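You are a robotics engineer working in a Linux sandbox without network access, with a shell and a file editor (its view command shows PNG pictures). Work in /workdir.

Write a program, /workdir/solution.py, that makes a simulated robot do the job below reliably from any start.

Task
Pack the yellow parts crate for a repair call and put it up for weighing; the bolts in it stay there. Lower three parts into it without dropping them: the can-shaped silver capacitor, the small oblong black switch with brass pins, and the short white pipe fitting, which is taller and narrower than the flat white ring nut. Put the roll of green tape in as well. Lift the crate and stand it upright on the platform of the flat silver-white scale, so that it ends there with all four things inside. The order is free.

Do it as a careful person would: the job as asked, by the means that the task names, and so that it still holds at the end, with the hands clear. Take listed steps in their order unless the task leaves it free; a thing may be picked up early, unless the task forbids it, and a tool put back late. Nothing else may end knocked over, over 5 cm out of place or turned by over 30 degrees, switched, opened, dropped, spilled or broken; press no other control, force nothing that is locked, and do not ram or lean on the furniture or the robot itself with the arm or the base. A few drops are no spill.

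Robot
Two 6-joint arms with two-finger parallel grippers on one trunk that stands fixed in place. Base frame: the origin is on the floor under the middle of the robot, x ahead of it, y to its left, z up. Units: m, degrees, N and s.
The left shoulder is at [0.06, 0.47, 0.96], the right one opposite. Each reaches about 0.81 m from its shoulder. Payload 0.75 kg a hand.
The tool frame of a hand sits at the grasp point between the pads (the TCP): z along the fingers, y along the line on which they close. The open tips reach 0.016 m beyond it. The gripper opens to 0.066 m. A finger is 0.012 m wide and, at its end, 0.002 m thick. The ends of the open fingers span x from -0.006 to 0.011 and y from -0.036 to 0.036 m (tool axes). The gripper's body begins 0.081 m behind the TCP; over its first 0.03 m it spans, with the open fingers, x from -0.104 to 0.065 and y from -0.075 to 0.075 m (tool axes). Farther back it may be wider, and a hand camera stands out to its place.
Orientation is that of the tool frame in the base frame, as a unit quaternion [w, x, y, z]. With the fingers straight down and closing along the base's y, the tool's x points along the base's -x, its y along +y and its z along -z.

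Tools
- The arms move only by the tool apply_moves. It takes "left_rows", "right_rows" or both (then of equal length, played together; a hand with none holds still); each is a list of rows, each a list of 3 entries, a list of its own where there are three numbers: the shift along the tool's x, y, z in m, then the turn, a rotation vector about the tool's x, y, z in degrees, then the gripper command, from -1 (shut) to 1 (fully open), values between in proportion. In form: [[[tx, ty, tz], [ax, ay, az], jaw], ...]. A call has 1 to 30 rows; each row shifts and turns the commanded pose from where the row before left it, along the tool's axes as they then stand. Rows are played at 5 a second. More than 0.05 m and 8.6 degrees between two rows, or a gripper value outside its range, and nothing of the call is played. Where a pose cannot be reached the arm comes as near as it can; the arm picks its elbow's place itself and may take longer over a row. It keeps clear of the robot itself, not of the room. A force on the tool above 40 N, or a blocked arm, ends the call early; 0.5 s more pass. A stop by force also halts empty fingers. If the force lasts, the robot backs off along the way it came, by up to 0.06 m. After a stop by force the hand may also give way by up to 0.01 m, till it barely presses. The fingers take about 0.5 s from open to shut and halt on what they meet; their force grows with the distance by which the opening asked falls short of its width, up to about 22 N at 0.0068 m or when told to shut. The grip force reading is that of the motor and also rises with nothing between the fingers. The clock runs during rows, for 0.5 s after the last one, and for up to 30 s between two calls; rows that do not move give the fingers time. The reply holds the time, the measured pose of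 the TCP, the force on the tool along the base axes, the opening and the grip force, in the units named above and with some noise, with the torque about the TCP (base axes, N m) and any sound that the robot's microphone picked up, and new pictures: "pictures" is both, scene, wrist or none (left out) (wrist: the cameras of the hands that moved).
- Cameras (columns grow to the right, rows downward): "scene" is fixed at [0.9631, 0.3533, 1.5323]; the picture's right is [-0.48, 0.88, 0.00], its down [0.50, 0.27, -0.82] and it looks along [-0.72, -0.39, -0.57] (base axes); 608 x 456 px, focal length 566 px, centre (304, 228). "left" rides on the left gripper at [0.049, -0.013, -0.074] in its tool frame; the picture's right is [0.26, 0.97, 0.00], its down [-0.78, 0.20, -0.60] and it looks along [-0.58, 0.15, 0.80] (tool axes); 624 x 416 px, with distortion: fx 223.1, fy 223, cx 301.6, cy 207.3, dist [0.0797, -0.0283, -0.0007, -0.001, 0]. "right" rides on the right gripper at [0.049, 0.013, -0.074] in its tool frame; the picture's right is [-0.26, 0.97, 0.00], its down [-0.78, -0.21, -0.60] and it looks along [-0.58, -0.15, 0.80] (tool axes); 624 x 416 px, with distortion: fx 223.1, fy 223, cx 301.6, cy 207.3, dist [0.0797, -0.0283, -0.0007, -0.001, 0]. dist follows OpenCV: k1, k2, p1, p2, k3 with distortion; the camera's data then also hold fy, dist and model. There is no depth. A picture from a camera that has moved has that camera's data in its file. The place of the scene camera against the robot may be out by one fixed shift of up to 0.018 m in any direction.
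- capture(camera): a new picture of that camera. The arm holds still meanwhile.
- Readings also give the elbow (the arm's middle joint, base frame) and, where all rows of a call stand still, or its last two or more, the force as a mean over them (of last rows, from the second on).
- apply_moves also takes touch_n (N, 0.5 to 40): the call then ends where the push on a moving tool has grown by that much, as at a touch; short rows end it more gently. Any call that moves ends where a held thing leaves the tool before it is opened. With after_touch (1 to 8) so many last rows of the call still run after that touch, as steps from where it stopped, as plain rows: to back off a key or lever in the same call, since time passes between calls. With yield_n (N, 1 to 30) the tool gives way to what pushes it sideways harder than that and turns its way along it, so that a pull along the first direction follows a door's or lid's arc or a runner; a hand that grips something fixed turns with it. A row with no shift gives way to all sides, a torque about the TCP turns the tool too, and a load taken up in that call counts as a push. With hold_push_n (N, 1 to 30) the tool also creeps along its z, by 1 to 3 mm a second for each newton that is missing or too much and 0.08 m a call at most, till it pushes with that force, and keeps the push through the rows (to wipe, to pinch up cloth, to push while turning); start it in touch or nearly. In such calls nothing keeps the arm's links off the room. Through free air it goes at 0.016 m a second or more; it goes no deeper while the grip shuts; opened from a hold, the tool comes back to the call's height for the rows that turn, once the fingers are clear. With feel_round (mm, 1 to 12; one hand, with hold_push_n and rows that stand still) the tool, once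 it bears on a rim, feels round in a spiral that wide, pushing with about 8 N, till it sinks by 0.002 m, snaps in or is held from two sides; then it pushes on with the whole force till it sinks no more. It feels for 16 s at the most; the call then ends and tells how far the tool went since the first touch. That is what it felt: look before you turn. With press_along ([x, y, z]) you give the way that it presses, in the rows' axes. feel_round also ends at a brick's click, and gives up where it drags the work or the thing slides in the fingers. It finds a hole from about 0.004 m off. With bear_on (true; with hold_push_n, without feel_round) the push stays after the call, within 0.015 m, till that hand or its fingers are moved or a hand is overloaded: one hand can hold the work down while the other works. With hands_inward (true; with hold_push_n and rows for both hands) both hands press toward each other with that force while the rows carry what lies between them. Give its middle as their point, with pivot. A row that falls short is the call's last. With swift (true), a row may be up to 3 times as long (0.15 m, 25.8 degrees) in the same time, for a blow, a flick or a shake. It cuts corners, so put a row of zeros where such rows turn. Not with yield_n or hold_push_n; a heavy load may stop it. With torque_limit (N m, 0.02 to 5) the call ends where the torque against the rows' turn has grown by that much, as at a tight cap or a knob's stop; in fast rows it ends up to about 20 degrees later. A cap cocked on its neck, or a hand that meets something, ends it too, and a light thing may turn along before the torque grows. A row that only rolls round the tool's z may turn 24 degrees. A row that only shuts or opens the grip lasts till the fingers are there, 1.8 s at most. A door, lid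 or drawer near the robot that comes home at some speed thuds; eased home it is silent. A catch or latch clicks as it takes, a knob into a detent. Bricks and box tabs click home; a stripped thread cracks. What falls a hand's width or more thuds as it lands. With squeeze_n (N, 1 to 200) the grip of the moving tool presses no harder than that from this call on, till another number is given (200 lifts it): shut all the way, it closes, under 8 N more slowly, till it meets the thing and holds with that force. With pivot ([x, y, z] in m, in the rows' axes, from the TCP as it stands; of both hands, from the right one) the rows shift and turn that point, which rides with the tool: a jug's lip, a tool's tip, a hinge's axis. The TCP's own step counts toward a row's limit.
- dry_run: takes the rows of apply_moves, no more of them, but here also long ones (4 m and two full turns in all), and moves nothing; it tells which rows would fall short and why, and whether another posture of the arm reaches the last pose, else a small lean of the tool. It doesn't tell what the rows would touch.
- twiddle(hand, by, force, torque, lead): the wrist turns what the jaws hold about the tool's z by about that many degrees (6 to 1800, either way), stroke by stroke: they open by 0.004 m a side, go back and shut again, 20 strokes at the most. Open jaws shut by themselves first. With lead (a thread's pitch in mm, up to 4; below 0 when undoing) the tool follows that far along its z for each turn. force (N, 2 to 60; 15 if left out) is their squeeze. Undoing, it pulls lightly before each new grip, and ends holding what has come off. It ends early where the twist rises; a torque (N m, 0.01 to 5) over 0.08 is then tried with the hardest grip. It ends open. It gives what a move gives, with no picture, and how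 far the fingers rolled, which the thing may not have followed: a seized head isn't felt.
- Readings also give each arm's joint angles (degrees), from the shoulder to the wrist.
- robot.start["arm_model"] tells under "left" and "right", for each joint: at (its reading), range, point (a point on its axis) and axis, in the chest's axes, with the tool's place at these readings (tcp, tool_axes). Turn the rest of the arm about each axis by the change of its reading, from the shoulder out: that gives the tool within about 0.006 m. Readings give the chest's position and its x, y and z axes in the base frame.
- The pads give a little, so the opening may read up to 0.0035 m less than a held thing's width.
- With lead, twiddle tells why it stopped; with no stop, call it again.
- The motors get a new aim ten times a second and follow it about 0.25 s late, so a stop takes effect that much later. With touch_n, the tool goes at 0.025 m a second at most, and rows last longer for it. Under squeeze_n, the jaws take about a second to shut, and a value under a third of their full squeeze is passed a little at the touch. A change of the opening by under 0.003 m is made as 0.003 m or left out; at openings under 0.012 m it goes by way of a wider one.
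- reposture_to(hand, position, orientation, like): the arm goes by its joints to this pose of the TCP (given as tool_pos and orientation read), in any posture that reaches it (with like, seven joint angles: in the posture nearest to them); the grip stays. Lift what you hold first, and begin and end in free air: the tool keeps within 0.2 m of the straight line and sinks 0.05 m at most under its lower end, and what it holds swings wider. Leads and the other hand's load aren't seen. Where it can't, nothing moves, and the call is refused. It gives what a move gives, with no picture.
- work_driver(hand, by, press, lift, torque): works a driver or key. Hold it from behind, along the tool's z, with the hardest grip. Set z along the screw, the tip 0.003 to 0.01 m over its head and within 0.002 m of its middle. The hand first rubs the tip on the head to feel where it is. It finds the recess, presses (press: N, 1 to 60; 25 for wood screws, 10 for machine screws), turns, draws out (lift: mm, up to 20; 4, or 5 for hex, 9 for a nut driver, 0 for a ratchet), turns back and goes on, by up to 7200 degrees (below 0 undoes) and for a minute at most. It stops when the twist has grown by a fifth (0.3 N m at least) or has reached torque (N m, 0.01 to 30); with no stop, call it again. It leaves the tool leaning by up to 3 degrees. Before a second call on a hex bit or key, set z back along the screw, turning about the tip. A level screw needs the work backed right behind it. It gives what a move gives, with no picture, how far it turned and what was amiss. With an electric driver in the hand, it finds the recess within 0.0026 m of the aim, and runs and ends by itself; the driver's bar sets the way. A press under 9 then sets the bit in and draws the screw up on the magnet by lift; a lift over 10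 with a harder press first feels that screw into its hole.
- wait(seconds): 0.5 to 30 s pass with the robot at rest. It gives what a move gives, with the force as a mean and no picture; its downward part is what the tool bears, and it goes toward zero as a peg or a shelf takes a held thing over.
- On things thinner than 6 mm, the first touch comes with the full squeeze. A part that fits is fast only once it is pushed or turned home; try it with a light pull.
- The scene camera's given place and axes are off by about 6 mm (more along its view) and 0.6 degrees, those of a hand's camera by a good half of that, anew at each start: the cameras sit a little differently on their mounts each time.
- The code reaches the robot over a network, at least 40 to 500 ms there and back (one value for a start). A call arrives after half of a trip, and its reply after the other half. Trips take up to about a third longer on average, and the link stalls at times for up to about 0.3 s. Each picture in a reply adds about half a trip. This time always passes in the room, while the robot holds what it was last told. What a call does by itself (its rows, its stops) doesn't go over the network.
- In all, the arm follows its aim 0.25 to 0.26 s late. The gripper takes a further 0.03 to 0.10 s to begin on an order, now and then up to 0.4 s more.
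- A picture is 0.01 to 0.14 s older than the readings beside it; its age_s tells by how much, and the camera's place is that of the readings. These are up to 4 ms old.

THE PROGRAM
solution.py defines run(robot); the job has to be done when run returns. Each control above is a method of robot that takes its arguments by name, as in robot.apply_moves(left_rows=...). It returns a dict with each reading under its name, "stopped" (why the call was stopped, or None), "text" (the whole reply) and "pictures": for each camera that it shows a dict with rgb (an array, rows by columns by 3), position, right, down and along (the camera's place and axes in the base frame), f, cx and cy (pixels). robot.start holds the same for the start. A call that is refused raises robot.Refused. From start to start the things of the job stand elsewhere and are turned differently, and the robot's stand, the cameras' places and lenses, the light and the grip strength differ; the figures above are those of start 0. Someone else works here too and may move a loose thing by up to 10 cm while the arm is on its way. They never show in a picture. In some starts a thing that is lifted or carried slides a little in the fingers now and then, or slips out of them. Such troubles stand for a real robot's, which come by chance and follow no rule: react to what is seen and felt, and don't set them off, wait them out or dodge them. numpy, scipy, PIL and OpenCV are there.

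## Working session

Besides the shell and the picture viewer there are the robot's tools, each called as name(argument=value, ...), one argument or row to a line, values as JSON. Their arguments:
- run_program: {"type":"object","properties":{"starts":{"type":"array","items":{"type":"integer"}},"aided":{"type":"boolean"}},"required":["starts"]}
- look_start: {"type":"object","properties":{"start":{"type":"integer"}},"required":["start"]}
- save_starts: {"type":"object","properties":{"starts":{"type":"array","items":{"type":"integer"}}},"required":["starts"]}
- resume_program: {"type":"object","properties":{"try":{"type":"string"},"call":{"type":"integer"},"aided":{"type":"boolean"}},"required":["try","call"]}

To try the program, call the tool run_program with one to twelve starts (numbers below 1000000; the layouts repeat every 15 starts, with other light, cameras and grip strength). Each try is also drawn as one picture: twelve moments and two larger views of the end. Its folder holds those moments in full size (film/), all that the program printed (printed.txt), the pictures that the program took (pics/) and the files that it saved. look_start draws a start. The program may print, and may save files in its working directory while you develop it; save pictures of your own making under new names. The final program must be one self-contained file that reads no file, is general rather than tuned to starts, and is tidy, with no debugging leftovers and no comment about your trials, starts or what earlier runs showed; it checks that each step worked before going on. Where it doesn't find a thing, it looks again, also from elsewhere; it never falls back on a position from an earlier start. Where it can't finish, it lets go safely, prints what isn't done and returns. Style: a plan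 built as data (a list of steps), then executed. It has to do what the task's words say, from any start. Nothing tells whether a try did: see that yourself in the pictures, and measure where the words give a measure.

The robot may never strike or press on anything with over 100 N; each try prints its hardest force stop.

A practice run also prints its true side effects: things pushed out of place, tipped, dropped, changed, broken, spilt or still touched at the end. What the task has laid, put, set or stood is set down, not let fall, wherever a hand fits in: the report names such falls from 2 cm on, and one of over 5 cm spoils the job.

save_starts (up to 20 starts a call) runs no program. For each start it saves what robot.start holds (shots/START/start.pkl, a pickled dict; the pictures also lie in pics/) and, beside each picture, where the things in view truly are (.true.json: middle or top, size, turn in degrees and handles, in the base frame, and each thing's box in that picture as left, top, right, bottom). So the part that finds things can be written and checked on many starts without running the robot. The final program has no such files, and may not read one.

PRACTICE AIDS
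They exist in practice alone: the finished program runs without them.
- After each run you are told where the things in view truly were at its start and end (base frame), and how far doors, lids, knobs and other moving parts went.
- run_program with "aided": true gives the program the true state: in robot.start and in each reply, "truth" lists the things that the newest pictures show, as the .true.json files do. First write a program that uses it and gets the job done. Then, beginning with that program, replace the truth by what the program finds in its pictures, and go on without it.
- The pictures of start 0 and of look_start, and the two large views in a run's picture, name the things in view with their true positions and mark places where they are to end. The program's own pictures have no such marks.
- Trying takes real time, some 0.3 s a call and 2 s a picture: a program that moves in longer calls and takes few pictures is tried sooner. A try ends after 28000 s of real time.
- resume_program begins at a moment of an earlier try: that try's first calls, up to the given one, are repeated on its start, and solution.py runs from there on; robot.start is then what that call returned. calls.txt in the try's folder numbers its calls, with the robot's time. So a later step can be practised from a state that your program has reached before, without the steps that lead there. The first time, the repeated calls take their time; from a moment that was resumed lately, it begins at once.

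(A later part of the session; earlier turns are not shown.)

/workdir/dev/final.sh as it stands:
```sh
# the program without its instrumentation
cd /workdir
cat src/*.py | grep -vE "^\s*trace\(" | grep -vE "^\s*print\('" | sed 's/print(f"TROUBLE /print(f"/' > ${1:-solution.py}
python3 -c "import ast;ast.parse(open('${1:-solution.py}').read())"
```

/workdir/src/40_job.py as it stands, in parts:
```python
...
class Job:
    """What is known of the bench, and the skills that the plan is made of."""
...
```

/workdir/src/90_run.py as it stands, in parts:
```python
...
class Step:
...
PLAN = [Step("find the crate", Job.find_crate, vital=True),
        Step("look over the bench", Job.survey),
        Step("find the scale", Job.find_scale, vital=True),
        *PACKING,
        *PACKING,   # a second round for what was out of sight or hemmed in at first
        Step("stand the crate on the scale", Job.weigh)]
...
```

```bash
cd /workdir; cat src/40_job.py
```

```text
# ---------------------------------------------------------------------------------------------
# The job
# ---------------------------------------------------------------------------------------------

BENCH_AREA = (0.18, 0.7, -0.52, 0.52)
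LOOKOUTS = [(0.52, 0.0), (0.56, 0.2), (0.36, 0.24), (0.42, 0.42), (0.56, -0.24), (0.36, -0.24), (0.42, -0.42)]
SCENE_DOUBT = (0.015, 0.015, 0.015, 0.6, 0.6, 0.6)   # how far off a camera may be before it is checked
HAND_DOUBT = (0.005, 0.005, 0.006, 3, 3, 3)
PINCH_OPENING = 0.03
HOVER = 0.027   # the crate is carried this far over the platform
STANDS = [standing(-0.021, 0.007, -11, 0), standing(0, 0.03, 0, 0)]   # on the platform; both keep off the button


class Job:
    """What is known of the bench, and the skills that the plan is made of."""

    def __init__(self, robot):
        self.body = Body(robot)
        self.crate = Packing()
        self.scale = None
        self.stand = None      # how the crate is to stand on the platform
        self.loose = {}        # Matches of the things that lie outside the crate
        self.taken = None      # the name of the thing in hand, and the pose it was taken from
        self.handled = set()   # the names of the things that have been in hand
        self.carrying = False  # whether the hands hold the crate

    # ----- Moving among the things -----

    def fixtures(self):
        blocks = [Block(standing(0.5, 0, z=0), (1, 1, BENCH_Z - 0.015))]
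        if self.scale is not None:
            blocks.append(SCALE.block(self.scale))
        return blocks + (self.crate.walls() if self.crate.pose is not None else [])

    def things(self, but=None):
        loose = [thing.shape.block(thing.pose) for name, thing in self.loose.items() if name != but]
        return loose + self.crate.contents()

    def climb(self, arm, pose, points, also=()):
        """The way up from a pose.  Things that the hand straddles there are left straight behind."""
        others = [block for block in self.things() if block.distance(carry(pose, points)).min() > 0.003]
        return way_out(arm, pose, points, [*self.fixtures(), *others, *also])

    def descent(self, arm, goal, points, also=()):
        return np.array(self.climb(arm, goal, points, also)[::-1] + [goal])

    def rise(self, arm, also=()):
        self.body.follow({arm: self.climb(arm, arm.pose, arm.points(), also)}, 0.014)

    def cross(self, arm, goal):
        self.rise(arm)
        self.body.follow({arm: way_across(arm, arm.pose, goal, arm.points())})

    def park(self, but=None):
        for arm in self.body.arms:
            if arm is not but and apart(arm.pose, arm.rest) > 0.05:
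                self.cross(arm, arm.rest)

    def travel(self, arm, goal):
        """Go over everything to a pose at the safe height, with the other arm out of the way."""
        self.park(but=arm)
        self.cross(arm, goal)

    # ----- Looking -----

    def screened(self, view):
        """The view with the crate's walls as blinds."""
        return view.behind([wall.blind() for wall in self.crate.walls()])

    def prepared(self, view):
        """The view with the scale known to be white, so that its glare is not taken for the crate."""
        if self.scale is not None:
            view.expect_white([SCALE.hull], self.scale)
        return view

    def overlook(self, doubt=FIXED):
        return self.prepared(self.body.overlook(doubt))

    def look(self, arm):
        """A picture of the hand's camera.  What the hand holds is measured anew, and then left out."""
        view = self.prepared(self.body.look(arm))
        if arm.load:
            doubt, view.doubt = view.doubt, FIXED
            match = view.refit(arm.load.shape, arm.pose @ arm.load.pose, HELD)
            trace('held', match, arm.pose @ arm.load.pose, view)
            if match.support > 0.45:
                arm.load = replace(match, pose=inverse(arm.pose) @ match.pose)
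            view.doubt = doubt
            view.cover([arm.load.shape.hull], arm.pose @ arm.load.pose, 5)
        return view

    def face(self, point, arm=None):
        """Point a hand's camera at the point.  Gives the arm."""
        arm = arm or min(self.body.arms, key=lambda arm: np.linalg.norm(point - arm.shoulder))
        self.travel(arm, vantage(arm, point))
        return arm

    def views_of_bench(self, scene_doubt=FIXED):
        """Pictures from more and more places."""
        self.park()
        yield self.overlook(scene_doubt)
        for x, y in LOOKOUTS:
            yield self.look(self.face(np.array([x, y, BENCH_Z])))

    def watch_crate(self, looseness=RESTING):
        """Follow the crate with the scene camera, unless an arm hides it.  Gives how far it seems to have moved.

        A resting crate that is not where it was is searched for round about.
        """
        view, old = self.overlook(), self.crate.pose
        if self.scale is not None and self.level_under_crate() > BENCH_Z:
            foot = Block(shifted(old, (0, 0, -0.01)), (0.08, 0.123, 0.025))
            view = view.behind([foot.blind()])   # its outline is unsure against the scale's glare
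        match = view.fit(CRATE, old, looseness, WIDELY[1:])
        trace('watch', match, old, view)
        if match.support < 0.65 and looseness is RESTING:
            match = best_of(view.search(CRATE, around(old, 0.13), old[2, 3]), match.support + 0.15, 0.3) or match
            trace('watch2', match, old, view)
        if match.good(0.55, 0.2):
            self.crate.pose = CRATE.turned_like(match.pose, old)
        return CRATE.shift_between(self.crate.pose, old)

    def sight_crate(self, arm):
        """A picture of the hand's camera, by which the hand's pose is tied to the crate's if its outline shows."""
        view = self.look(arm)
        match = view.refit(CRATE, self.crate.pose, FIXED, WIDELY[1:], (40, *WIDELY))
        trace('crate', match, self.crate.pose, view)
        if match.good(0.35, 0.03) and np.linalg.norm((arm.error + match.correction)[:3]) < 0.022:
            view.correct(match.correction)
        elif match.visible > 0.1:
            raise Trouble("the crate is not where it was")
        return self.screened(view)

    def find_large(self, shape, views):
        """The pose of the crate or the scale and the view that shows it best.  It ends at one that leaves no doubt."""
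        found = []
        for view in views:
            match = best_match(view, [shape], BENCH_AREA, visible=0.4)
            trace('large', match, None, view)
            if match:
                found.append((match, view))
                if match.support > 0.8:
                    break
        if not found:
            raise Lost("it is not to be seen")
        match, view = max(found, key=lambda sighting: sighting[0].support)
        view.correct(match.correction)
        return match.pose, view

    def find_crate(self):
        """Find the crate, and learn from it how far each camera is off."""
        self.crate.pose, view = self.find_large(CRATE, self.views_of_bench(SCENE_DOUBT))
        self.crate.orient(view)
        for arm, looseness in zip(self.body.arms, (LEVEL, RESTING)):
            view = self.body.look(self.face(self.crate.pose[:3, 3] - [0.03, 0, 0], arm), HAND_DOUBT)
            match = best_of((view.fit(CRATE, self.crate.pose @ frame((0, along, 0)), looseness, (40, *WIDELY))
                             for along in (0, 0.01, -0.01)), 0.45, 0.25)
            trace('first', match, self.crate.pose, view)
            if not match:
                raise Trouble(f"the {arm.name} hand does not see the crate")
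            view.correct(match.correction)
            self.crate.pose = match.pose
            self.crate.note_floor(self.screened(view))
        self.park()
        view = self.body.overlook(SCENE_DOUBT)
        match = view.fit(CRATE, self.crate.pose, FIXED, WIDELY)
        trace('tie', match, self.crate.pose, view)
        if not match.good(0.6, 0.4) or np.linalg.norm(match.correction[:3]) > 0.045:
            raise Trouble("the cameras disagree about the crate")
        view.correct(match.correction)

    def find_scale(self):
        self.scale, _ = self.find_large(SCALE, map(self.screened, self.views_of_bench()))

    def survey(self):
        """Note where the things seem to be, to go there and to keep clear of them."""
        view = self.screened(self.overlook())
        for name, shapes in SHAPES.items():
            match = best_match(view, shapes[:1], BENCH_AREA, support=0.38)
            trace(name, match, None, view)
            if match:
                self.loose[name] = match
        for name in SHAPES:
            if name not in self.loose:
                with suppress(Lost):
                    self.locate(name)

    def level_under(self, points):
        """The height of the scale if one of the points lies over it, or else that of the bench."""
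        return BENCH_Z + SCALE.size[2] * (SCALE.block(self.scale).gaps(points)[0].min() < 0)

    def spot(self, view, name, pose, radius):
        """The thing, if it lies outside the crate within the radius of the pose."""
        view, area = self.screened(view), around(pose, radius)
        levels = sorted({BENCH_Z, self.level_under(carry(pose, patch(radius, radius, 0)))})
        for shapes in (SHAPES[name][:1], SHAPES[name]):
            match = best_of(match for shape in shapes for z in levels for match in view.search(shape, area, z)
                            if z == self.level_under(match.pose[:3, 3]) and not self.crate.spans(match.pose))
            if match:
                trace(name, match, pose, view)
                return match
        trace(name, None, pose, view)
        return None

    def seen_inside(self, name, guess):
        """Look into the crate for the thing, from either side, and note how it lies."""
        found = None
        for arm in sorted(self.body.arms, key=lambda arm: -apart(arm.pose, arm.rest)):
            view = self.sight_crate(self.face(np.r_[guess[:2, 3], self.crate.pose[2, 3] + 0.04], arm))
            match = self.crate.recognise(view, name)
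            trace('inside', match, guess, view, self.crate)
            found = best_of([found, match], 0.4, 0.35)
            if found and found.support > 0.6:
                break
        if found:
            self.crate.things[name] = replace(found, pose=inverse(self.crate.pose) @ found.pose)
            self.crate.note_floor(view)
            print('noted', name, SHAPES[name].index(found.shape), round(tilt_of(found.pose)), self.crate.things[name].pose[:3, 3].round(3))
        return bool(found)

    def guesses(self, name):
        """Poses near which the thing may be, the likeliest first."""
        if name in self.loose:
            yield self.loose.pop(name).pose
        for count, view in enumerate(self.views_of_bench()):
            for shapes in (SHAPES[name][:1], SHAPES[name][1:]):
                match = best_match(self.screened(view), shapes, BENCH_AREA, support=0.45)
                trace('guess', match, None, view)
                if match:
                    yield match.pose
            if count == 0:
                yield self.crate.pose

    def locate(self, name):
        """Find the thing, outside the crate or in it, and see it from close by.  Its neighbours are looked over too."""
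        for guess in self.guesses(name):
            if self.crate.spans(guess):
                if name in self.handled and self.seen_inside(name, guess):
                    return
                continue
            view = self.look(self.face(guess[:3, 3]))
            match = self.spot(view, name, guess, 0.03) or self.spot(view, name, guess, 0.13)
            if match:
                view.correct(match.correction)
                for other, thing in self.loose.items():
                    if apart(thing.pose, match.pose) < 0.2:
                        self.loose[other] = self.spot(view, other, thing.pose, 0.03) or thing
                self.loose[name] = match
                return
        raise Lost(f"the {name} is not to be seen")

    # ----- Packing -----

    def choose_grasp(self, name, place):
        """The arm, the grip and the thing's pose in the hand that serve best for both taking it and putting it in."""
        thing, blocks = self.loose[name], self.fixtures() + self.things(but=name)
        grasps = [(*grasp_for(arm, thing, grip, forward, blocks), arm, grip)
                  for arm in self.body.arms for grip in thing.shape.grips for forward in (10, 0, 20, 32, 45)]
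        best, least = None, 2 * HOPELESS
        for pose, cost, arm, grip in sorted(grasps, key=lambda grasp: round(grasp[1] / 3)):
            if cost < min(HOPELESS, least - 4):
                load = replace(thing, pose=inverse(pose) @ thing.pose)
                cost += self.crate.place_for(arm, load, grip.release, place)[1]
                if cost < least:
                    best, least = (arm, grip, load), cost
        if not best:
            raise Trouble(f"no hand gets at the {name}")
        print('grasp', name, best[0].name, round(least, 1))
        return best

    def aim(self, arm, name, load):
        """Line the hand up with the thing by its own camera.  Gives the tool pose of the grasp."""
        for _ in range(3):
            view, seen = self.screened(self.look(arm)), self.loose[name]
            match = (best_match(view, [seen.shape], around(seen.pose, 0.02), [seen.pose[2, 3]], 0.45)
                     or view.fit(seen.shape, seen.pose, RESTING, WIDELY[2:]))
            trace('aim', match, seen.pose, view)
            if not (match.good(0.35, 0.4) or match.support > 0.45 and match.visible > 0.4):
                break
            view.correct(match.correction)
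            self.loose[name] = replace(match, pose=match.shape.turned_like(match.pose, seen.pose))
            grasp = self.loose[name].pose @ inverse(load.pose)
            if apart(grasp @ STAND_OFF, arm.pose) < 0.014:
                return grasp
            self.body.follow({arm: [grasp @ STAND_OFF]}, 0.014)
        raise Trouble(f"the {name} is not where it was")

    def pick(self, name, place):
        """Take the thing in a grasp that suits its place in the crate, and lift it."""
        arm, grip, load = self.choose_grasp(name, place)
        path = self.descent(arm, self.loose[name].pose @ inverse(load.pose) @ STAND_OFF, hand_points(grip.opening))
        arm.opening, arm.release = grip.opening, grip.release
        self.travel(arm, path[0])
        self.body.follow({arm: path}, 0.02)
        grasp = self.aim(arm, name, load)
        self.body.follow({arm: [between(grasp @ STAND_OFF, grasp, 0.3), grasp]}, 0.01)
        self.body.settle({arm: grasp})
        self.body.grip([arm], 0)
        print('gap', name, arm.gap, (1000 * difference(arm.pose, grasp)[:3]).round(1))
        if not 0.4 * grip.width < arm.gap < grip.width + 0.008:
            raise Trouble(f"the fingers missed the {name}")
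        self.handled.add(name)
        self.taken = name, self.loose.pop(name).pose
        arm.load = replace(load, pose=inverse(arm.pose) @ self.taken[1])
        self.rise(arm)

    def way_to_place(self, arm, place):
        """The way down to the best place for the arm's load, in the crate's frame."""
        goal, cost = self.crate.place_for(arm, arm.load, arm.release, place)
        print('put', round(cost, 1), (1000 * (inverse(self.crate.pose) @ goal @ arm.load.pose)[:3, 3]).round())
        if cost > 1.5 * HOPELESS:
            raise Trouble("there is no room in the crate")
        return inverse(self.crate.pose) @ self.descent(arm, goal, arm.points())

    def set_down(self, arm, path):
        """Follow the path down with the load and let go at its end.  Gives the load as it was left."""
        self.body.follow({arm: path}, 0.01)
        print('down', (1000 * difference(arm.pose, path[-1])[:3]).round(1))
        if apart(arm.pose, path[-1]) > 0.003:
            self.body.follow({arm: path[-1:]}, 0.01)
        print('rest', (1000 * difference(arm.pose, path[-1])[:3]).round(1))
        if apart(arm.pose, path[-1]) > 0.016:
            raise Trouble("something is in the way")
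        left, arm.load = replace(arm.load, pose=arm.pose @ arm.load.pose), None
        self.body.grip([arm], arm.release)
        return left

    def put(self, arm, name, place):
        """Lower the load into the crate.  The way is planned anew if the crate or the load has shifted."""
        for _ in range(4):
            path, planned = self.way_to_place(arm, place), arm.load
            self.travel(arm, self.crate.pose @ path[0])
            if self.watch_crate() > 0.012:
                continue
            self.sight_crate(arm)
            if planned.shape.shift_between(planned.pose, arm.load.pose) < 0.007:
                sunk = max(planned.lowest(path[-1]) - arm.load.lowest(path[-1]), 0)
                self.loose[name] = self.set_down(arm, shifted(self.crate.pose @ path, (0, 0, sunk)))
                self.rise(arm)
                return
        raise Trouble("things keep shifting")

    def holder(self):
        return next((arm for arm in self.body.arms if arm.load), None)

    def pack(self, name, place):
        """Lower the thing into the crate, near the place (ahead of its middle and to the left) if that can be."""
        if not self.holder():
            self.locate(name)
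            if name in self.crate.things:
                return
            self.pick(name, place)
        self.put(self.holder(), name, place)
        self.locate(name)
        if name not in self.crate.things:
            raise Trouble(f"the {name} has not stayed in the crate")

    # ----- Weighing -----

    def level_under_crate(self):
        return self.level_under(carry(self.crate.pose, points_of([CRATE.hull])))

    def watch_scale(self):
        """Follow the scale with the scene camera.  While the crate covers it, only a large move shows."""
        view = self.screened(self.overlook())
        match = view.fit(SCALE, self.scale, RESTING, WIDELY[1:])
        if match.support < 0.55:
            match = best_of(view.search(SCALE, around(self.scale, 0.13), BENCH_Z), 0.75)
        elif match.visible < 0.25 or self.level_under_crate() > BENCH_Z:
            match = None
        trace('scale', match, self.scale, view)
        if match:
            self.scale = match.pose

    def on_platform(self, stand=None):
        """The pose in which the crate is to end."""
        return CRATE.turned_like(self.scale @ PLATFORM @ (self.stand if stand is None else stand), self.crate.pose)

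    def choose_pinches(self):
        """The crate's stand, as central as the reach allows, and the tool pose for each hand."""
        options, blocks = [], [*self.things(), self.crate.divide()]
        for stand in STANDS:
            poses, costs = zip(*(pinch_for(arm, self.crate, self.on_platform(stand), blocks) for arm in self.body.arms))
            options.append((max(costs) + 300 * np.linalg.norm(stand[:3, 3]), stand, poses))
        cost, stand, poses = min(options, key=lambda option: option[0])
        print('pinch', round(cost, 1), stand[:2, 3], [((inverse(self.crate.pose) @ grasp)[1, 3].round(3), round(tilt_of(grasp @ frame(rotation=POINTING_DOWN)))) for grasp in poses])
        if cost > 2 * HOPELESS:
            raise Trouble("the hands do not get at the crate")
        return stand, poses

    def take_crate(self):
        """Pinch the crate's near wall with both hands."""
        self.stand, pinches = self.choose_pinches()
        paths = {}
        for arm, pinch in zip(self.body.arms, pinches):
            path = self.descent(arm, pinch, hand_points(PINCH_OPENING), [self.crate.divide()])
            paths[arm] = inverse(self.crate.pose) @ path
            arm.opening = arm.release = PINCH_OPENING
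            self.cross(arm, path[0])
        self.expect_crate()
        for arm in self.body.arms:
            self.sight_crate(arm)
        for arm, path in paths.items():
            self.body.follow({arm: self.crate.pose @ path}, 0.01)
        self.body.settle({arm: self.crate.pose @ path[-1] for arm, path in paths.items()})
        self.expect_crate()
        self.carrying = True
        self.body.grip(self.body.arms, 0)
        print('gaps', [arm.gap for arm in self.body.arms])
        self.expect_wall()

    def expect_crate(self):
        if self.watch_crate() > 0.012:
            raise Trouble("the crate has been moved")

    def bearers(self):
        """The arms that have the crate's wall between their fingers."""
        return [arm for arm in self.body.arms if not arm.load and 0.001 < arm.gap < 0.008]

    def expect_wall(self):
        if self.bearers() != self.body.arms:
            raise Trouble("a hand does not have the crate's wall")

    def shift_crate(self, goal):
        """Move the hands that bear the crate so that it goes to the goal."""
        start = self.crate.pose
        holds = {arm: inverse(start) @ arm.pose for arm in self.bearers()}
        try:
            self.body.follow({arm: [between(start, goal, k / 4) @ hold for k in (1, 2, 3, 4)]
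                              for arm, hold in holds.items()}, 0.008)
        finally:
            poses = [arm.pose @ inverse(hold) for arm, hold in holds.items()]
            self.crate.pose = between(poses[0], poses[-1], 0.5)
        print('hands', [(difference(arm.pose, goal @ hold) * [1e3, 1e3, 1e3, 1, 1, 1]).round(1) for arm, hold in holds.items()], [arm.gap for arm in holds])

    def bring_crate(self, offset, tolerance):
        """Carry the crate till the scene camera sees it at this offset from its place on the platform."""
        for slack in (1, 1.5, 2, 2.5):
            self.expect_wall()
            self.shift_crate(shifted(self.on_platform(), offset))
            self.watch_crate(SWAYING)
            self.watch_scale()
            off = difference(self.crate.pose, shifted(self.on_platform(), offset))
            print('crate off', (off * [1e3, 1e3, 1e3, 1, 1, 1]).round(1))
            if tilt_of(self.crate.pose) > 20:
                break
            if np.all(np.abs(off) < slack * np.array(tolerance)):
                return
        raise Trouble("the crate does not follow the hands")

    def upright_at(self, z):
        return standing(*self.crate.pose[:2, 3], yaw_of(self.crate.pose), z)

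    def leave_crate(self):
        """Lower the crate onto what is under it and let go."""
        try:
            if self.bearers():
                self.shift_crate(self.upright_at(self.level_under_crate() - 0.004))
        finally:
            self.carrying = False
            self.body.grip(self.body.arms, PINCH_OPENING)
        self.watch_crate(SWAYING)
        for arm in self.body.arms:
            self.rise(arm, [self.crate.divide()])

    def crate_in_place(self):
        """Look whether the crate stands upright on the platform, off the button."""
        self.park()
        self.crate.pose = self.upright_at(self.level_under(self.crate.pose[:3, 3]))
        self.watch_crate()
        upright = self.crate.pose
        self.watch_crate(SWAYING)
        if tilt_of(self.crate.pose) < 4:
            self.crate.pose = upright
        self.watch_scale()
        seen = inverse(self.scale) @ self.crate.pose
        print('in place?', (difference(seen, PLATFORM) * [1e3, 1e3, 1e3, 1, 1, 1]).round(1), (1000 * (CRATE.block(seen).gaps(BUTTON)[0] - BUTTON_RADIUS)).round(1))
        off_button = CRATE.block(seen).gaps(BUTTON)[0] > BUTTON_RADIUS
        return tilt_of(seen) < 4 and apart(seen, PLATFORM) < 0.045 and off_button

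    def weigh(self):
        """Stand the crate on the scale's platform.  It comes in from the side that has no button."""
        if self.crate_in_place():
            return
        self.take_crate()
        self.shift_crate(self.upright_at(self.on_platform()[2, 3] + HOVER))
        ahead = self.scale[:3, 0]
        before = ahead * (ahead @ difference(self.crate.pose, self.on_platform())[:3])
        self.bring_crate(before + (0, 0, HOVER), (0.012, 0.012, 0.006, 2.5, 2.5, 4))
        self.bring_crate((0, 0, HOVER), (0.003, 0.004, 0.008, 4, 4, 1.5))
        self.leave_crate()
        if not self.crate_in_place():
            raise Trouble("the crate does not stand where it should")

    # ----- When something has gone wrong -----

    def recover(self):
        """Get the hands clear.  The crate is set down; a part that is still held stays in the hand."""
        self.body.pause()
        if self.carrying:
            self.leave_crate()
        for arm in self.body.arms:
            if arm.load and arm.gap < EMPTY_GAP:
                fallen = arm.pose @ arm.load.pose
                self.loose[self.taken[0]], arm.load = replace(arm.load, pose=standing(*fallen[:2, 3])), None
            if not arm.load and arm.opening == 0:
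                self.body.grip([arm], arm.release)
            self.rise(arm)
        self.park()
        if self.crate.pose is not None:
            self.watch_crate()

    def put_back(self):
        """Set a part that is still held down where it was taken from."""
        arm = self.holder()
        if arm:
            name, pose = self.taken
            path = self.descent(arm, pose @ inverse(arm.load.pose), arm.points())
            self.travel(arm, path[0])
            self.loose[name] = self.set_down(arm, path)
            self.rise(arm)
```

```bash
cd /workdir; python3 - <<'E'
p='src/90_run.py'
s=open(p).read()
a='''        Step("look over the bench", Job.survey),
        Step("find the scale", Job.find_scale, vital=True),
'''
b='''        Step("find the scale", Job.find_scale, vital=True),
        Step("look over the bench", Job.survey),
'''
assert a in s
open(p,'w').write(s.replace(a,b))
E
sh dev/final.sh; cat src/00_head.py src/05_shapes.py
```

```text
"""Pack the yellow parts crate and stand it on the scale.

Things are found by matching their known shapes in the pictures.  Every grasp and every set-down is
aimed with the hand's own camera, because the joint readings are some degrees off.  Lengths are in
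metres, angles in degrees, and a pose is a 4 x 4 matrix.
"""
from contextlib import suppress
from copy import copy
from dataclasses import dataclass, field, replace

import cv2
import numpy as np
from scipy.spatial import ConvexHull
from scipy.spatial.transform import Rotation

BENCH_Z = 0.86


# ---------------------------------------------------------------------------------------------
# Geometry
# ---------------------------------------------------------------------------------------------

def frame(position=(0, 0, 0), rotation=np.eye(3)):
    """A pose, or a stack of them."""
    pose = np.zeros(np.broadcast_shapes(np.shape(position)[:-1], np.shape(rotation)[:-2]) + (4, 4))
    pose[..., :3, :3], pose[..., :3, 3], pose[..., 3, 3] = rotation, position, 1
    return pose


def spin(x=0.0, y=0.0, z=0.0):
    """The rotation matrix of a rotation vector in degrees, or a stack of them."""
    return Rotation.from_rotvec(np.stack(np.broadcast_arrays(x, y, z), -1), degrees=True).as_matrix()


def turn_of(rotation):
    return Rotation.from_matrix(rotation[:3, :3]).as_rotvec(degrees=True)


def inverse(pose):
    return frame(-pose[:3, :3].T @ pose[:3, 3], pose[:3, :3].T)


def carry(pose, points):
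    """Points given in the frame of a pose, or of each in a stack, in outer axes."""
    if pose.ndim == 3:
        return points @ pose[:, :3, :3].transpose(0, 2, 1) + pose[:, None, :3, 3]
    return np.asarray(points) @ pose[:3, :3].T + pose[:3, 3]


def shifted(pose, by):
    return frame(by) @ pose


def nudged(pose, change):
    """The pose moved by change[:3] and turned about its own origin by change[3:], in outer axes."""
    return frame(pose[..., :3, 3] + change[..., :3], spin(*change[..., 3:].T) @ pose[..., :3, :3])


def difference(pose, reference):
    """The change that nudges the reference onto the pose."""
    return np.r_[pose[:3, 3] - reference[:3, 3], turn_of(pose[:3, :3] @ reference[:3, :3].T)]


def between(start, end, share):
    return nudged(start, share * difference(end, start))


def standing(x, y, yaw=0.0, z=BENCH_Z):
    return frame((x, y, z), spin(z=yaw))


def yaw_of(pose):
    return float(np.degrees(np.arctan2(pose[1, 0], pose[0, 0])))


def around(pose, radius):
    return pose[0, 3] - radius, pose[0, 3] + radius, pose[1, 3] - radius, pose[1, 3] + radius


def apart(one, other):
    return np.linalg.norm(one[:3, 3] - other[:3, 3])


def tilt_of(pose):
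    return np.degrees(np.arccos(min(pose[2, 2], 1)))


def wrapped(angle, period=360.0):
    return (angle + period / 2) % period - period / 2


def unit(vectors):
    return vectors / (np.linalg.norm(vectors, axis=-1, keepdims=True) + 1e-12)


def capped(vector, most):
    return unit(vector) * min(np.linalg.norm(vector), most)


def box(xs, ys, zs):
    return np.array([(x, y, z) for x in xs for y in ys for z in zs])


def circle(radius, z, count=32, centre=(0, 0)):
    angle = np.linspace(0, 2 * np.pi, count, endpoint=False)
    return np.c_[centre[0] + radius * np.cos(angle), centre[1] + radius * np.sin(angle), np.full(count, z)]


def rounded(half_x, half_y, radius, z, per_corner=4):
    """The outline of a level rectangle with round corners."""
    points = []
    for k, (sx, sy) in enumerate(((1, 1), (-1, 1), (-1, -1), (1, -1))):
        for angle in np.radians(90 * k + np.linspace(0, 90, per_corner)):
            points.append((sx * (half_x - radius) + radius * np.cos(angle),
                           sy * (half_y - radius) + radius * np.sin(angle), z))
    return np.array(points)


class Solid:
    """The convex hull of some points, with samples along its edges."""

    def __init__(self, *points, spacing=0.003):
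        hull = ConvexHull(np.vstack(points))
        self.corners = hull.points[hull.vertices]
        self.planes = np.unique(hull.equations.round(6), axis=0)
        samples = []
        for face, (corners, neighbours) in enumerate(zip(hull.simplices, hull.neighbors)):
            for k, other in enumerate(neighbours):
                one, two = hull.equations[face, :3], hull.equations[other, :3]
                if other > face and one @ two < 0.9999:
                    a, b = hull.points[np.delete(corners, k)]
                    count = int(np.ceil(np.linalg.norm(b - a) / spacing))
                    samples += [(a + (b - a) * (i + 0.5) / count, unit(b - a), one, two) for i in range(count)]
        self.points, self.tangents, self.faces_a, self.faces_b = np.array(samples).transpose(1, 0, 2)

    def outline(self, eye):
        """The edge samples on the outline seen from the eye, and the outward direction at each."""
        sight = self.points - eye
        seen = np.sum(self.faces_a * sight, 1) * np.sum(self.faces_b * sight, 1) < 0
        outward = unit(np.cross(self.tangents[seen], sight[seen]))
        outward *= np.sign(np.sum(outward * (self.faces_a + self.faces_b)[seen], 1))[:, None]
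        return self.points[seen], outward

    def crossing(self, eye, rays):
        """Where each ray from the eye enters the solid, in ray lengths; infinite if it misses."""
        slope = rays @ self.planes[:, :3].T
        slope[np.abs(slope) < 1e-12] = 1e-12
        at = -(self.planes[:, :3] @ eye + self.planes[:, 3]) / slope
        enter = np.where(slope < 0, at, 0).max(1)
        leave = np.where(slope > 0, at, np.inf).min(1)
        return np.where(enter < leave, enter, np.inf)


def outline_of(solids, eye):
    """The outline of several solids together: points and outward directions."""
    points, outward = map(np.vstack, zip(*(solid.outline(eye) for solid in solids)))
    free = np.ones(len(points), bool)
    for solid in solids:
        free &= np.isinf(solid.crossing(eye, points + 0.0005 * outward - eye))
    return points[free], outward[free]


@dataclass
class Block:
    """An upright box with round corners that stands on the origin of its pose."""
    pose: np.ndarray
    size: tuple   # half its x, half its y, its height
    radius: float = 0.0

    def blind(self):
        return Solid(rounded(*self.size[:2], self.radius, 0), rounded(*self.size[:2], self.radius, self.size[2]),
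                     spacing=1), self.pose

    def gaps(self, points):
        """How far the points lie beside the block, and how far over or under it; below 0 within."""
        local = cv2.transform(points.reshape(-1, 1, 3).astype(np.float32, copy=False), inverse(self.pose)[:3])
        x, y, z = (part.reshape(points.shape[:-1]) for part in cv2.split(local))
        x, y = np.abs(x) - (self.size[0] - self.radius), np.abs(y) - (self.size[1] - self.radius)
        return corner_distance(x, y) - self.radius, np.abs(z - self.size[2] / 2) - self.size[2] / 2

    def distance(self, points):
        return corner_distance(*self.gaps(points))


def corner_distance(a, b):
    return np.sqrt(np.maximum(a, 0) ** 2 + np.maximum(b, 0) ** 2) + np.minimum(np.maximum(a, b), 0)


# ---------------------------------------------------------------------------------------------
# What the things look like
# ---------------------------------------------------------------------------------------------

YELLOW, GREEN, LIGHT, DARK = range(4)
PLATFORM = frame((0, 0.018, 0.018))   # its middle, in the scale's frame
BUTTON, BUTTON_RADIUS = np.array([0.055, -0.086, 0.02]), 0.009


def tones_of(rgb, white=0):
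    """How yellow, green, light and dark each pixel is; a difference of 1 is a clear contrast.

    Glare bleaches what is yellow.  That is made up for, except in pixels that are known to be white.
    """
    red, green, blue = np.moveaxis(np.maximum(cv2.GaussianBlur(rgb, (0, 0), 0.6), 0), -1, 0)
    glare = np.clip((np.minimum(red, green) - 225) / 25, 0, 1 - white)
    yellow = np.minimum((np.minimum(red, 1.15 * green) - blue) / 50 * (1 + 3 * glare), 2)
    yellow += glare * (cv2.morphologyEx(yellow, cv2.MORPH_CLOSE, np.ones((15, 15), np.uint8)) - yellow)
    return np.dstack([yellow,
                      (green - np.maximum(red, blue)) / 30,
                      np.log(np.minimum(np.minimum(red, green), blue) + 40) / 0.3,
                      np.log(np.maximum(np.maximum(red, green), blue) + 10) / -0.3]).astype(np.float32)


@dataclass
class Outline:
    """The outline of solids.  The tone falls toward the outside (sign 1) or may go either way (0)."""
    solids: list
    tone: int
    sign: int = 1
    hidden_by: tuple = ()

    def seen_from(self, eye):
        points, outward = outline_of(self.solids, eye)
        for solid in self.hidden_by:
            seen = solid.crossing(eye, points - eye) > 1
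            points, outward = points[seen], outward[seen]
        return points, outward


@dataclass
class Rim:
    """A circular edge on a top face.  The tone falls (sign 1) or rises (-1) outward, or either (0)."""
    radius: float
    z: float
    tone: int
    sign: int = 1
    centre: tuple = (0, 0)

    def seen_from(self, eye):
        points = circle(self.radius, self.z, int(2100 * self.radius), self.centre)
        radial = points - [*self.centre, self.z]
        outward = unit(np.cross(np.cross([0, 0, 1], radial), points - eye))
        return points, outward * np.sign(np.sum(outward * radial, 1))[:, None]


@dataclass
class Mark:
    """Most of the high points show more of the tone, by the step, than the lowest share of the low ones."""
    tone: int
    high: np.ndarray
    low: np.ndarray
    step: float
    share: float = 0.5

    def shows(self, tones_at):
        high, low = tones_at(self.high)[:, self.tone], tones_at(self.low)[:, self.tone]
        return len(high) > 0 and len(low) > 0 and np.median(high) - np.quantile(low, self.share) >= self.step


@dataclass
class Grey:
    """A mark too: most of the points are less yellow than the crate."""
    points: np.ndarray

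    def shows(self, tones_at):
        yellow = tones_at(self.points)[:, YELLOW]
        return np.sum(yellow < 1.4) > len(yellow) / 2


@dataclass
class Grip:
    """Where the pads go in the thing's frame, the width they meet there and the opening to come with."""
    point: tuple
    width: float
    opening: float
    lean: float = 16   # how far the hand may lean toward either finger

    @property
    def release(self):
        return min(self.width + 0.016, self.opening)


@dataclass(eq=False)
class Shape:
    """A thing in one way of lying.  Its frame has the origin on the support under its middle, z up."""
    size: tuple            # half its x, half its y, its height
    radius: float          # of its corners, seen from above
    edges: list
    marks: list = field(default_factory=list)
    grips: list = field(default_factory=list)
    yaw_range: float = 360
    tippy: bool = False

    def __post_init__(self):
        self.hull = Solid(*(rounded(*self.size[:2], self.radius, z, 5) for z in (0, self.size[2])), spacing=0.012)
        self.round = self.radius == self.size[0] == self.size[1]

    def block(self, pose):
        return Block(pose, self.size, self.radius)

    def turned_like(self, pose, other):
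        """The same as the pose for this shape, but with a yaw as near as may be to the other's."""
        turn = yaw_of(inverse(pose) @ other)
        return pose @ frame(rotation=spin(z=turn if self.round else 180 * round(turn / 180)))

    def shift_between(self, one, other):
        """How far any part of the shape lies off between two poses."""
        return np.linalg.norm(carry(self.turned_like(one, other), self.hull.corners)
                              - carry(other, self.hull.corners), axis=1).max()

    def seen_from(self, eye):
        """Samples of the edges: points, outward directions, tones and signs."""
        parts = [(*edge.seen_from(eye), edge) for edge in self.edges]
        return (np.vstack([points for points, _, _ in parts]), np.vstack([outward for _, outward, _ in parts]),
                np.concatenate([[edge.tone] * len(points) for points, _, edge in parts]).astype(int),
                np.concatenate([[edge.sign] * len(points) for points, _, edge in parts]))


def patch(half_x, half_y, z, centre=(0, 0), count=5):
    xs, ys = np.meshgrid(np.linspace(-half_x, half_x, count), np.linspace(-half_y, half_y, count))
    return np.c_[centre[0] + xs.ravel(), centre[1] + ys.ravel(), np.full(xs.size, z)]


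def disc(radius, y, z):
    """A circle round an axis that runs along y at height z."""
    return circle(radius, y, 24)[:, [0, 2, 1]] + [0, 0, z]


def crate_shape():
    """Its y runs from the low end wall to the high one."""
    top, foot = rounded(0.0748, 0.1172, 0.006, 0.1243), rounded(0.0723, 0.1148, 0.006, 0.001)
    solids = [Solid(foot, foot + (top - foot) * 0.535), Solid(top[top[:, 1] > 0], foot[foot[:, 1] > 0])]
    for side in (1, -1):
        solids.append(Solid(top[top[:, 0] * side > 0], foot[foot[:, 0] * side > 0],
                            [(side * 0.064, -0.1172, 0.1243), (side * 0.061, -0.1148, 0.001)]))
    return Shape((0.075, 0.1175, 0.125), 0.006, [Outline(solids, YELLOW)])


def scale_shape():
    """Its display and its tare button are at the -y end."""
    plate = Solid(rounded(0.0845, 0.1095, 0.018, 0.018, 6), rounded(0.0845, 0.1095, 0.018, 0.0165, 6))
    button = Rim(BUTTON_RADIUS, BUTTON[2], DARK, 1, BUTTON[:2])
    return Shape((0.085, 0.11, 0.018), 0.018, [Outline([plate], LIGHT, 0), button],
                 [Mark(DARK, circle(0.006, 0.02, 12, BUTTON), circle(0.016, 0.018, 12, BUTTON), 0.15)])


def tape_shapes():
    roll, top = Solid(circle(0.031, 0), circle(0.031, 0.019)), circle(0.0255, 0.019, 16)
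    flat = Shape((0.031, 0.031, 0.019), 0.031,
                 [Outline([roll], GREEN), Rim(0.031, 0.019, GREEN), Rim(0.0202, 0.019, GREEN, -1)],
                 [Mark(GREEN, top, circle(0.04, 0.019, 16), 0.7), Mark(GREEN, top, circle(0.014, 0.019, 8), 0.7)],
                 [Grip((0, side * 0.0235, 0.013), 0.013, 0.036) for side in (1, -1)], yaw_range=0)
    wheel = Solid(disc(0.031, -0.0095, 0.031), disc(0.031, 0.0095, 0.031))
    on_edge = Shape((0.031, 0.0095, 0.062), 0.002, [Outline([wheel], GREEN)],
                    [Mark(GREEN, patch(0.012, 0.005, 0.06), patch(0.05, 0.05, 0.03, count=2), 0.7)],
                    [Grip((0, 0, 0.048), 0.019, 0.05)], yaw_range=180)
    return [flat, on_edge]


def fitting_shapes():
    shapes = []
    for outer, bore in ((0.034, 0.0234), (0.030, 0.0243)):
        top = circle((outer + bore) / 2, 0.042, 16)
        shapes.append(Shape((0.034, 0.034, 0.042), 0.034, [Rim(outer, 0.042, LIGHT), Rim(bore, 0.042, LIGHT, -1)],
                            [Mark(LIGHT, top, circle(0.043, 0.042, 16), 1.0)],
                            [Grip((0, side * (outer + bore) / 2, 0.032), outer - bore, 0.04) for side in (1, -1)],
                            yaw_range=0))
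    tube = [Solid(disc(0.030, -0.021, 0.030), disc(0.030, 0.021, 0.034)),
            Solid(disc(0.034, 0.016, 0.034), disc(0.034, 0.021, 0.034))]
    return shapes + [Shape((0.034, 0.022, 0.068), 0.002, [Outline(tube, LIGHT)],
                           [Mark(LIGHT, patch(0.012, 0.014, 0.06), patch(0.055, 0.045, 0.03, count=2), 0.8)],
                           [Grip((0, 0, 0.051), 0.042, 0.066)])]


def capacitor_shapes():
    can, seam = Solid(circle(0.0187, 0), circle(0.0187, 0.087)), Solid(circle(0.0198, 0.084), circle(0.0198, 0.0875))
    cups = [Solid(circle(0.0044, 0.087, 12, (x, 0)), circle(0.0044, 0.088, 12, (x, 0))) for x in (0.0078, -0.0078)]
    lid = box((-0.005, 0, 0.005), (-0.011, 0.011), [0.087])
    upright = Shape((0.0195, 0.0195, 0.099), 0.0195,
                    [Outline([can], LIGHT, 0, hidden_by=(seam,)), Outline(cups, DARK),
                     Rim(0.0195, 0.087, LIGHT), Rim(0.0156, 0.087, LIGHT)],
                    [Mark(DARK, patch(0.0015, 0.0015, 0.088, (x, 0), 3), lid, 1.0) for x in (0.0078, -0.0078)],
                    [Grip((0, 0, 0.072), 0.038, 0.066, lean=0)], yaw_range=180, tippy=True)
    log = Solid(*(disc(0.019, x, 0.019)[:, [1, 0, 2]] for x in (-0.0435, 0.0435)))
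    back = patch(0.035, 0.005, 0.037)
    lying = Shape((0.055, 0.0195, 0.039), 0.002, [Outline([log], LIGHT, 0)],
                  [Mark(LIGHT, back, patch(0.035, 0.03, 0.019, count=2), 0.4), Grey(back)],
                  [Grip((0, 0, 0.016), 0.038, 0.066, lean=36)], yaw_range=180)
    return [upright, lying]


def switch_shapes():
    body = Solid(*(rounded(0.032 - inset, 0.013 - inset, max(0.0055 - inset, 0.0008), z) for inset, z in (
        (0.0055, 0), (0.0016, 0.0016), (0, 0.0055), (0, 0.0205), (0.0016, 0.0244), (0.0055, 0.026))))
    pins = [Solid(box((0.0325, 0.043), (y - 0.003, y + 0.003), (0.0125, 0.0135))) for y in (0.006, -0.006)]
    shapes = []
    for side in (-1, 1):
        port = Solid(*(disc(radius, side * y, 0.013) + [0.009, 0, 0]
                       for radius, y in ((0.013, 0.012), (0.013, 0.016), (0.003, 0.0197))))
        shapes.append(Shape((0.043, 0.018, 0.026), 0.008,
                            [Outline([body, port], DARK), Outline(pins, YELLOW, hidden_by=(body,))],
                            [Grey(patch(0.022, 0.008, 0.026))], [Grip((-0.013, 0, 0.013), 0.026, 0.056)]))
    return shapes


CRATE, SCALE = crate_shape(), scale_shape()
SHAPES = {"tape": tape_shapes(), "fitting": fitting_shapes(),
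          "capacitor": capacitor_shapes(), "switch": switch_shapes()}   # the usual way of lying comes first
CRATE_WALLS = [((0, 0.1145, 0), (0.075, 0.003, 0.125)), ((0, 0.111, 0.11), (0.075, 0.0065, 0.015)),
               ((0, -0.115, 0), (0.075, 0.0025, 0.068)),
               *(((side * 0.0725, 0, 0), (0.0025, 0.1175, 0.125)) for side in (1, -1)),
               *(((side * 0.069, -0.115, 0), (0.006, 0.0025, 0.125)) for side in (1, -1))]
FLOOR_Z, BOLTS_Z = 0.004, 0.013   # the top of the crate's floor and of the bolts on it
```

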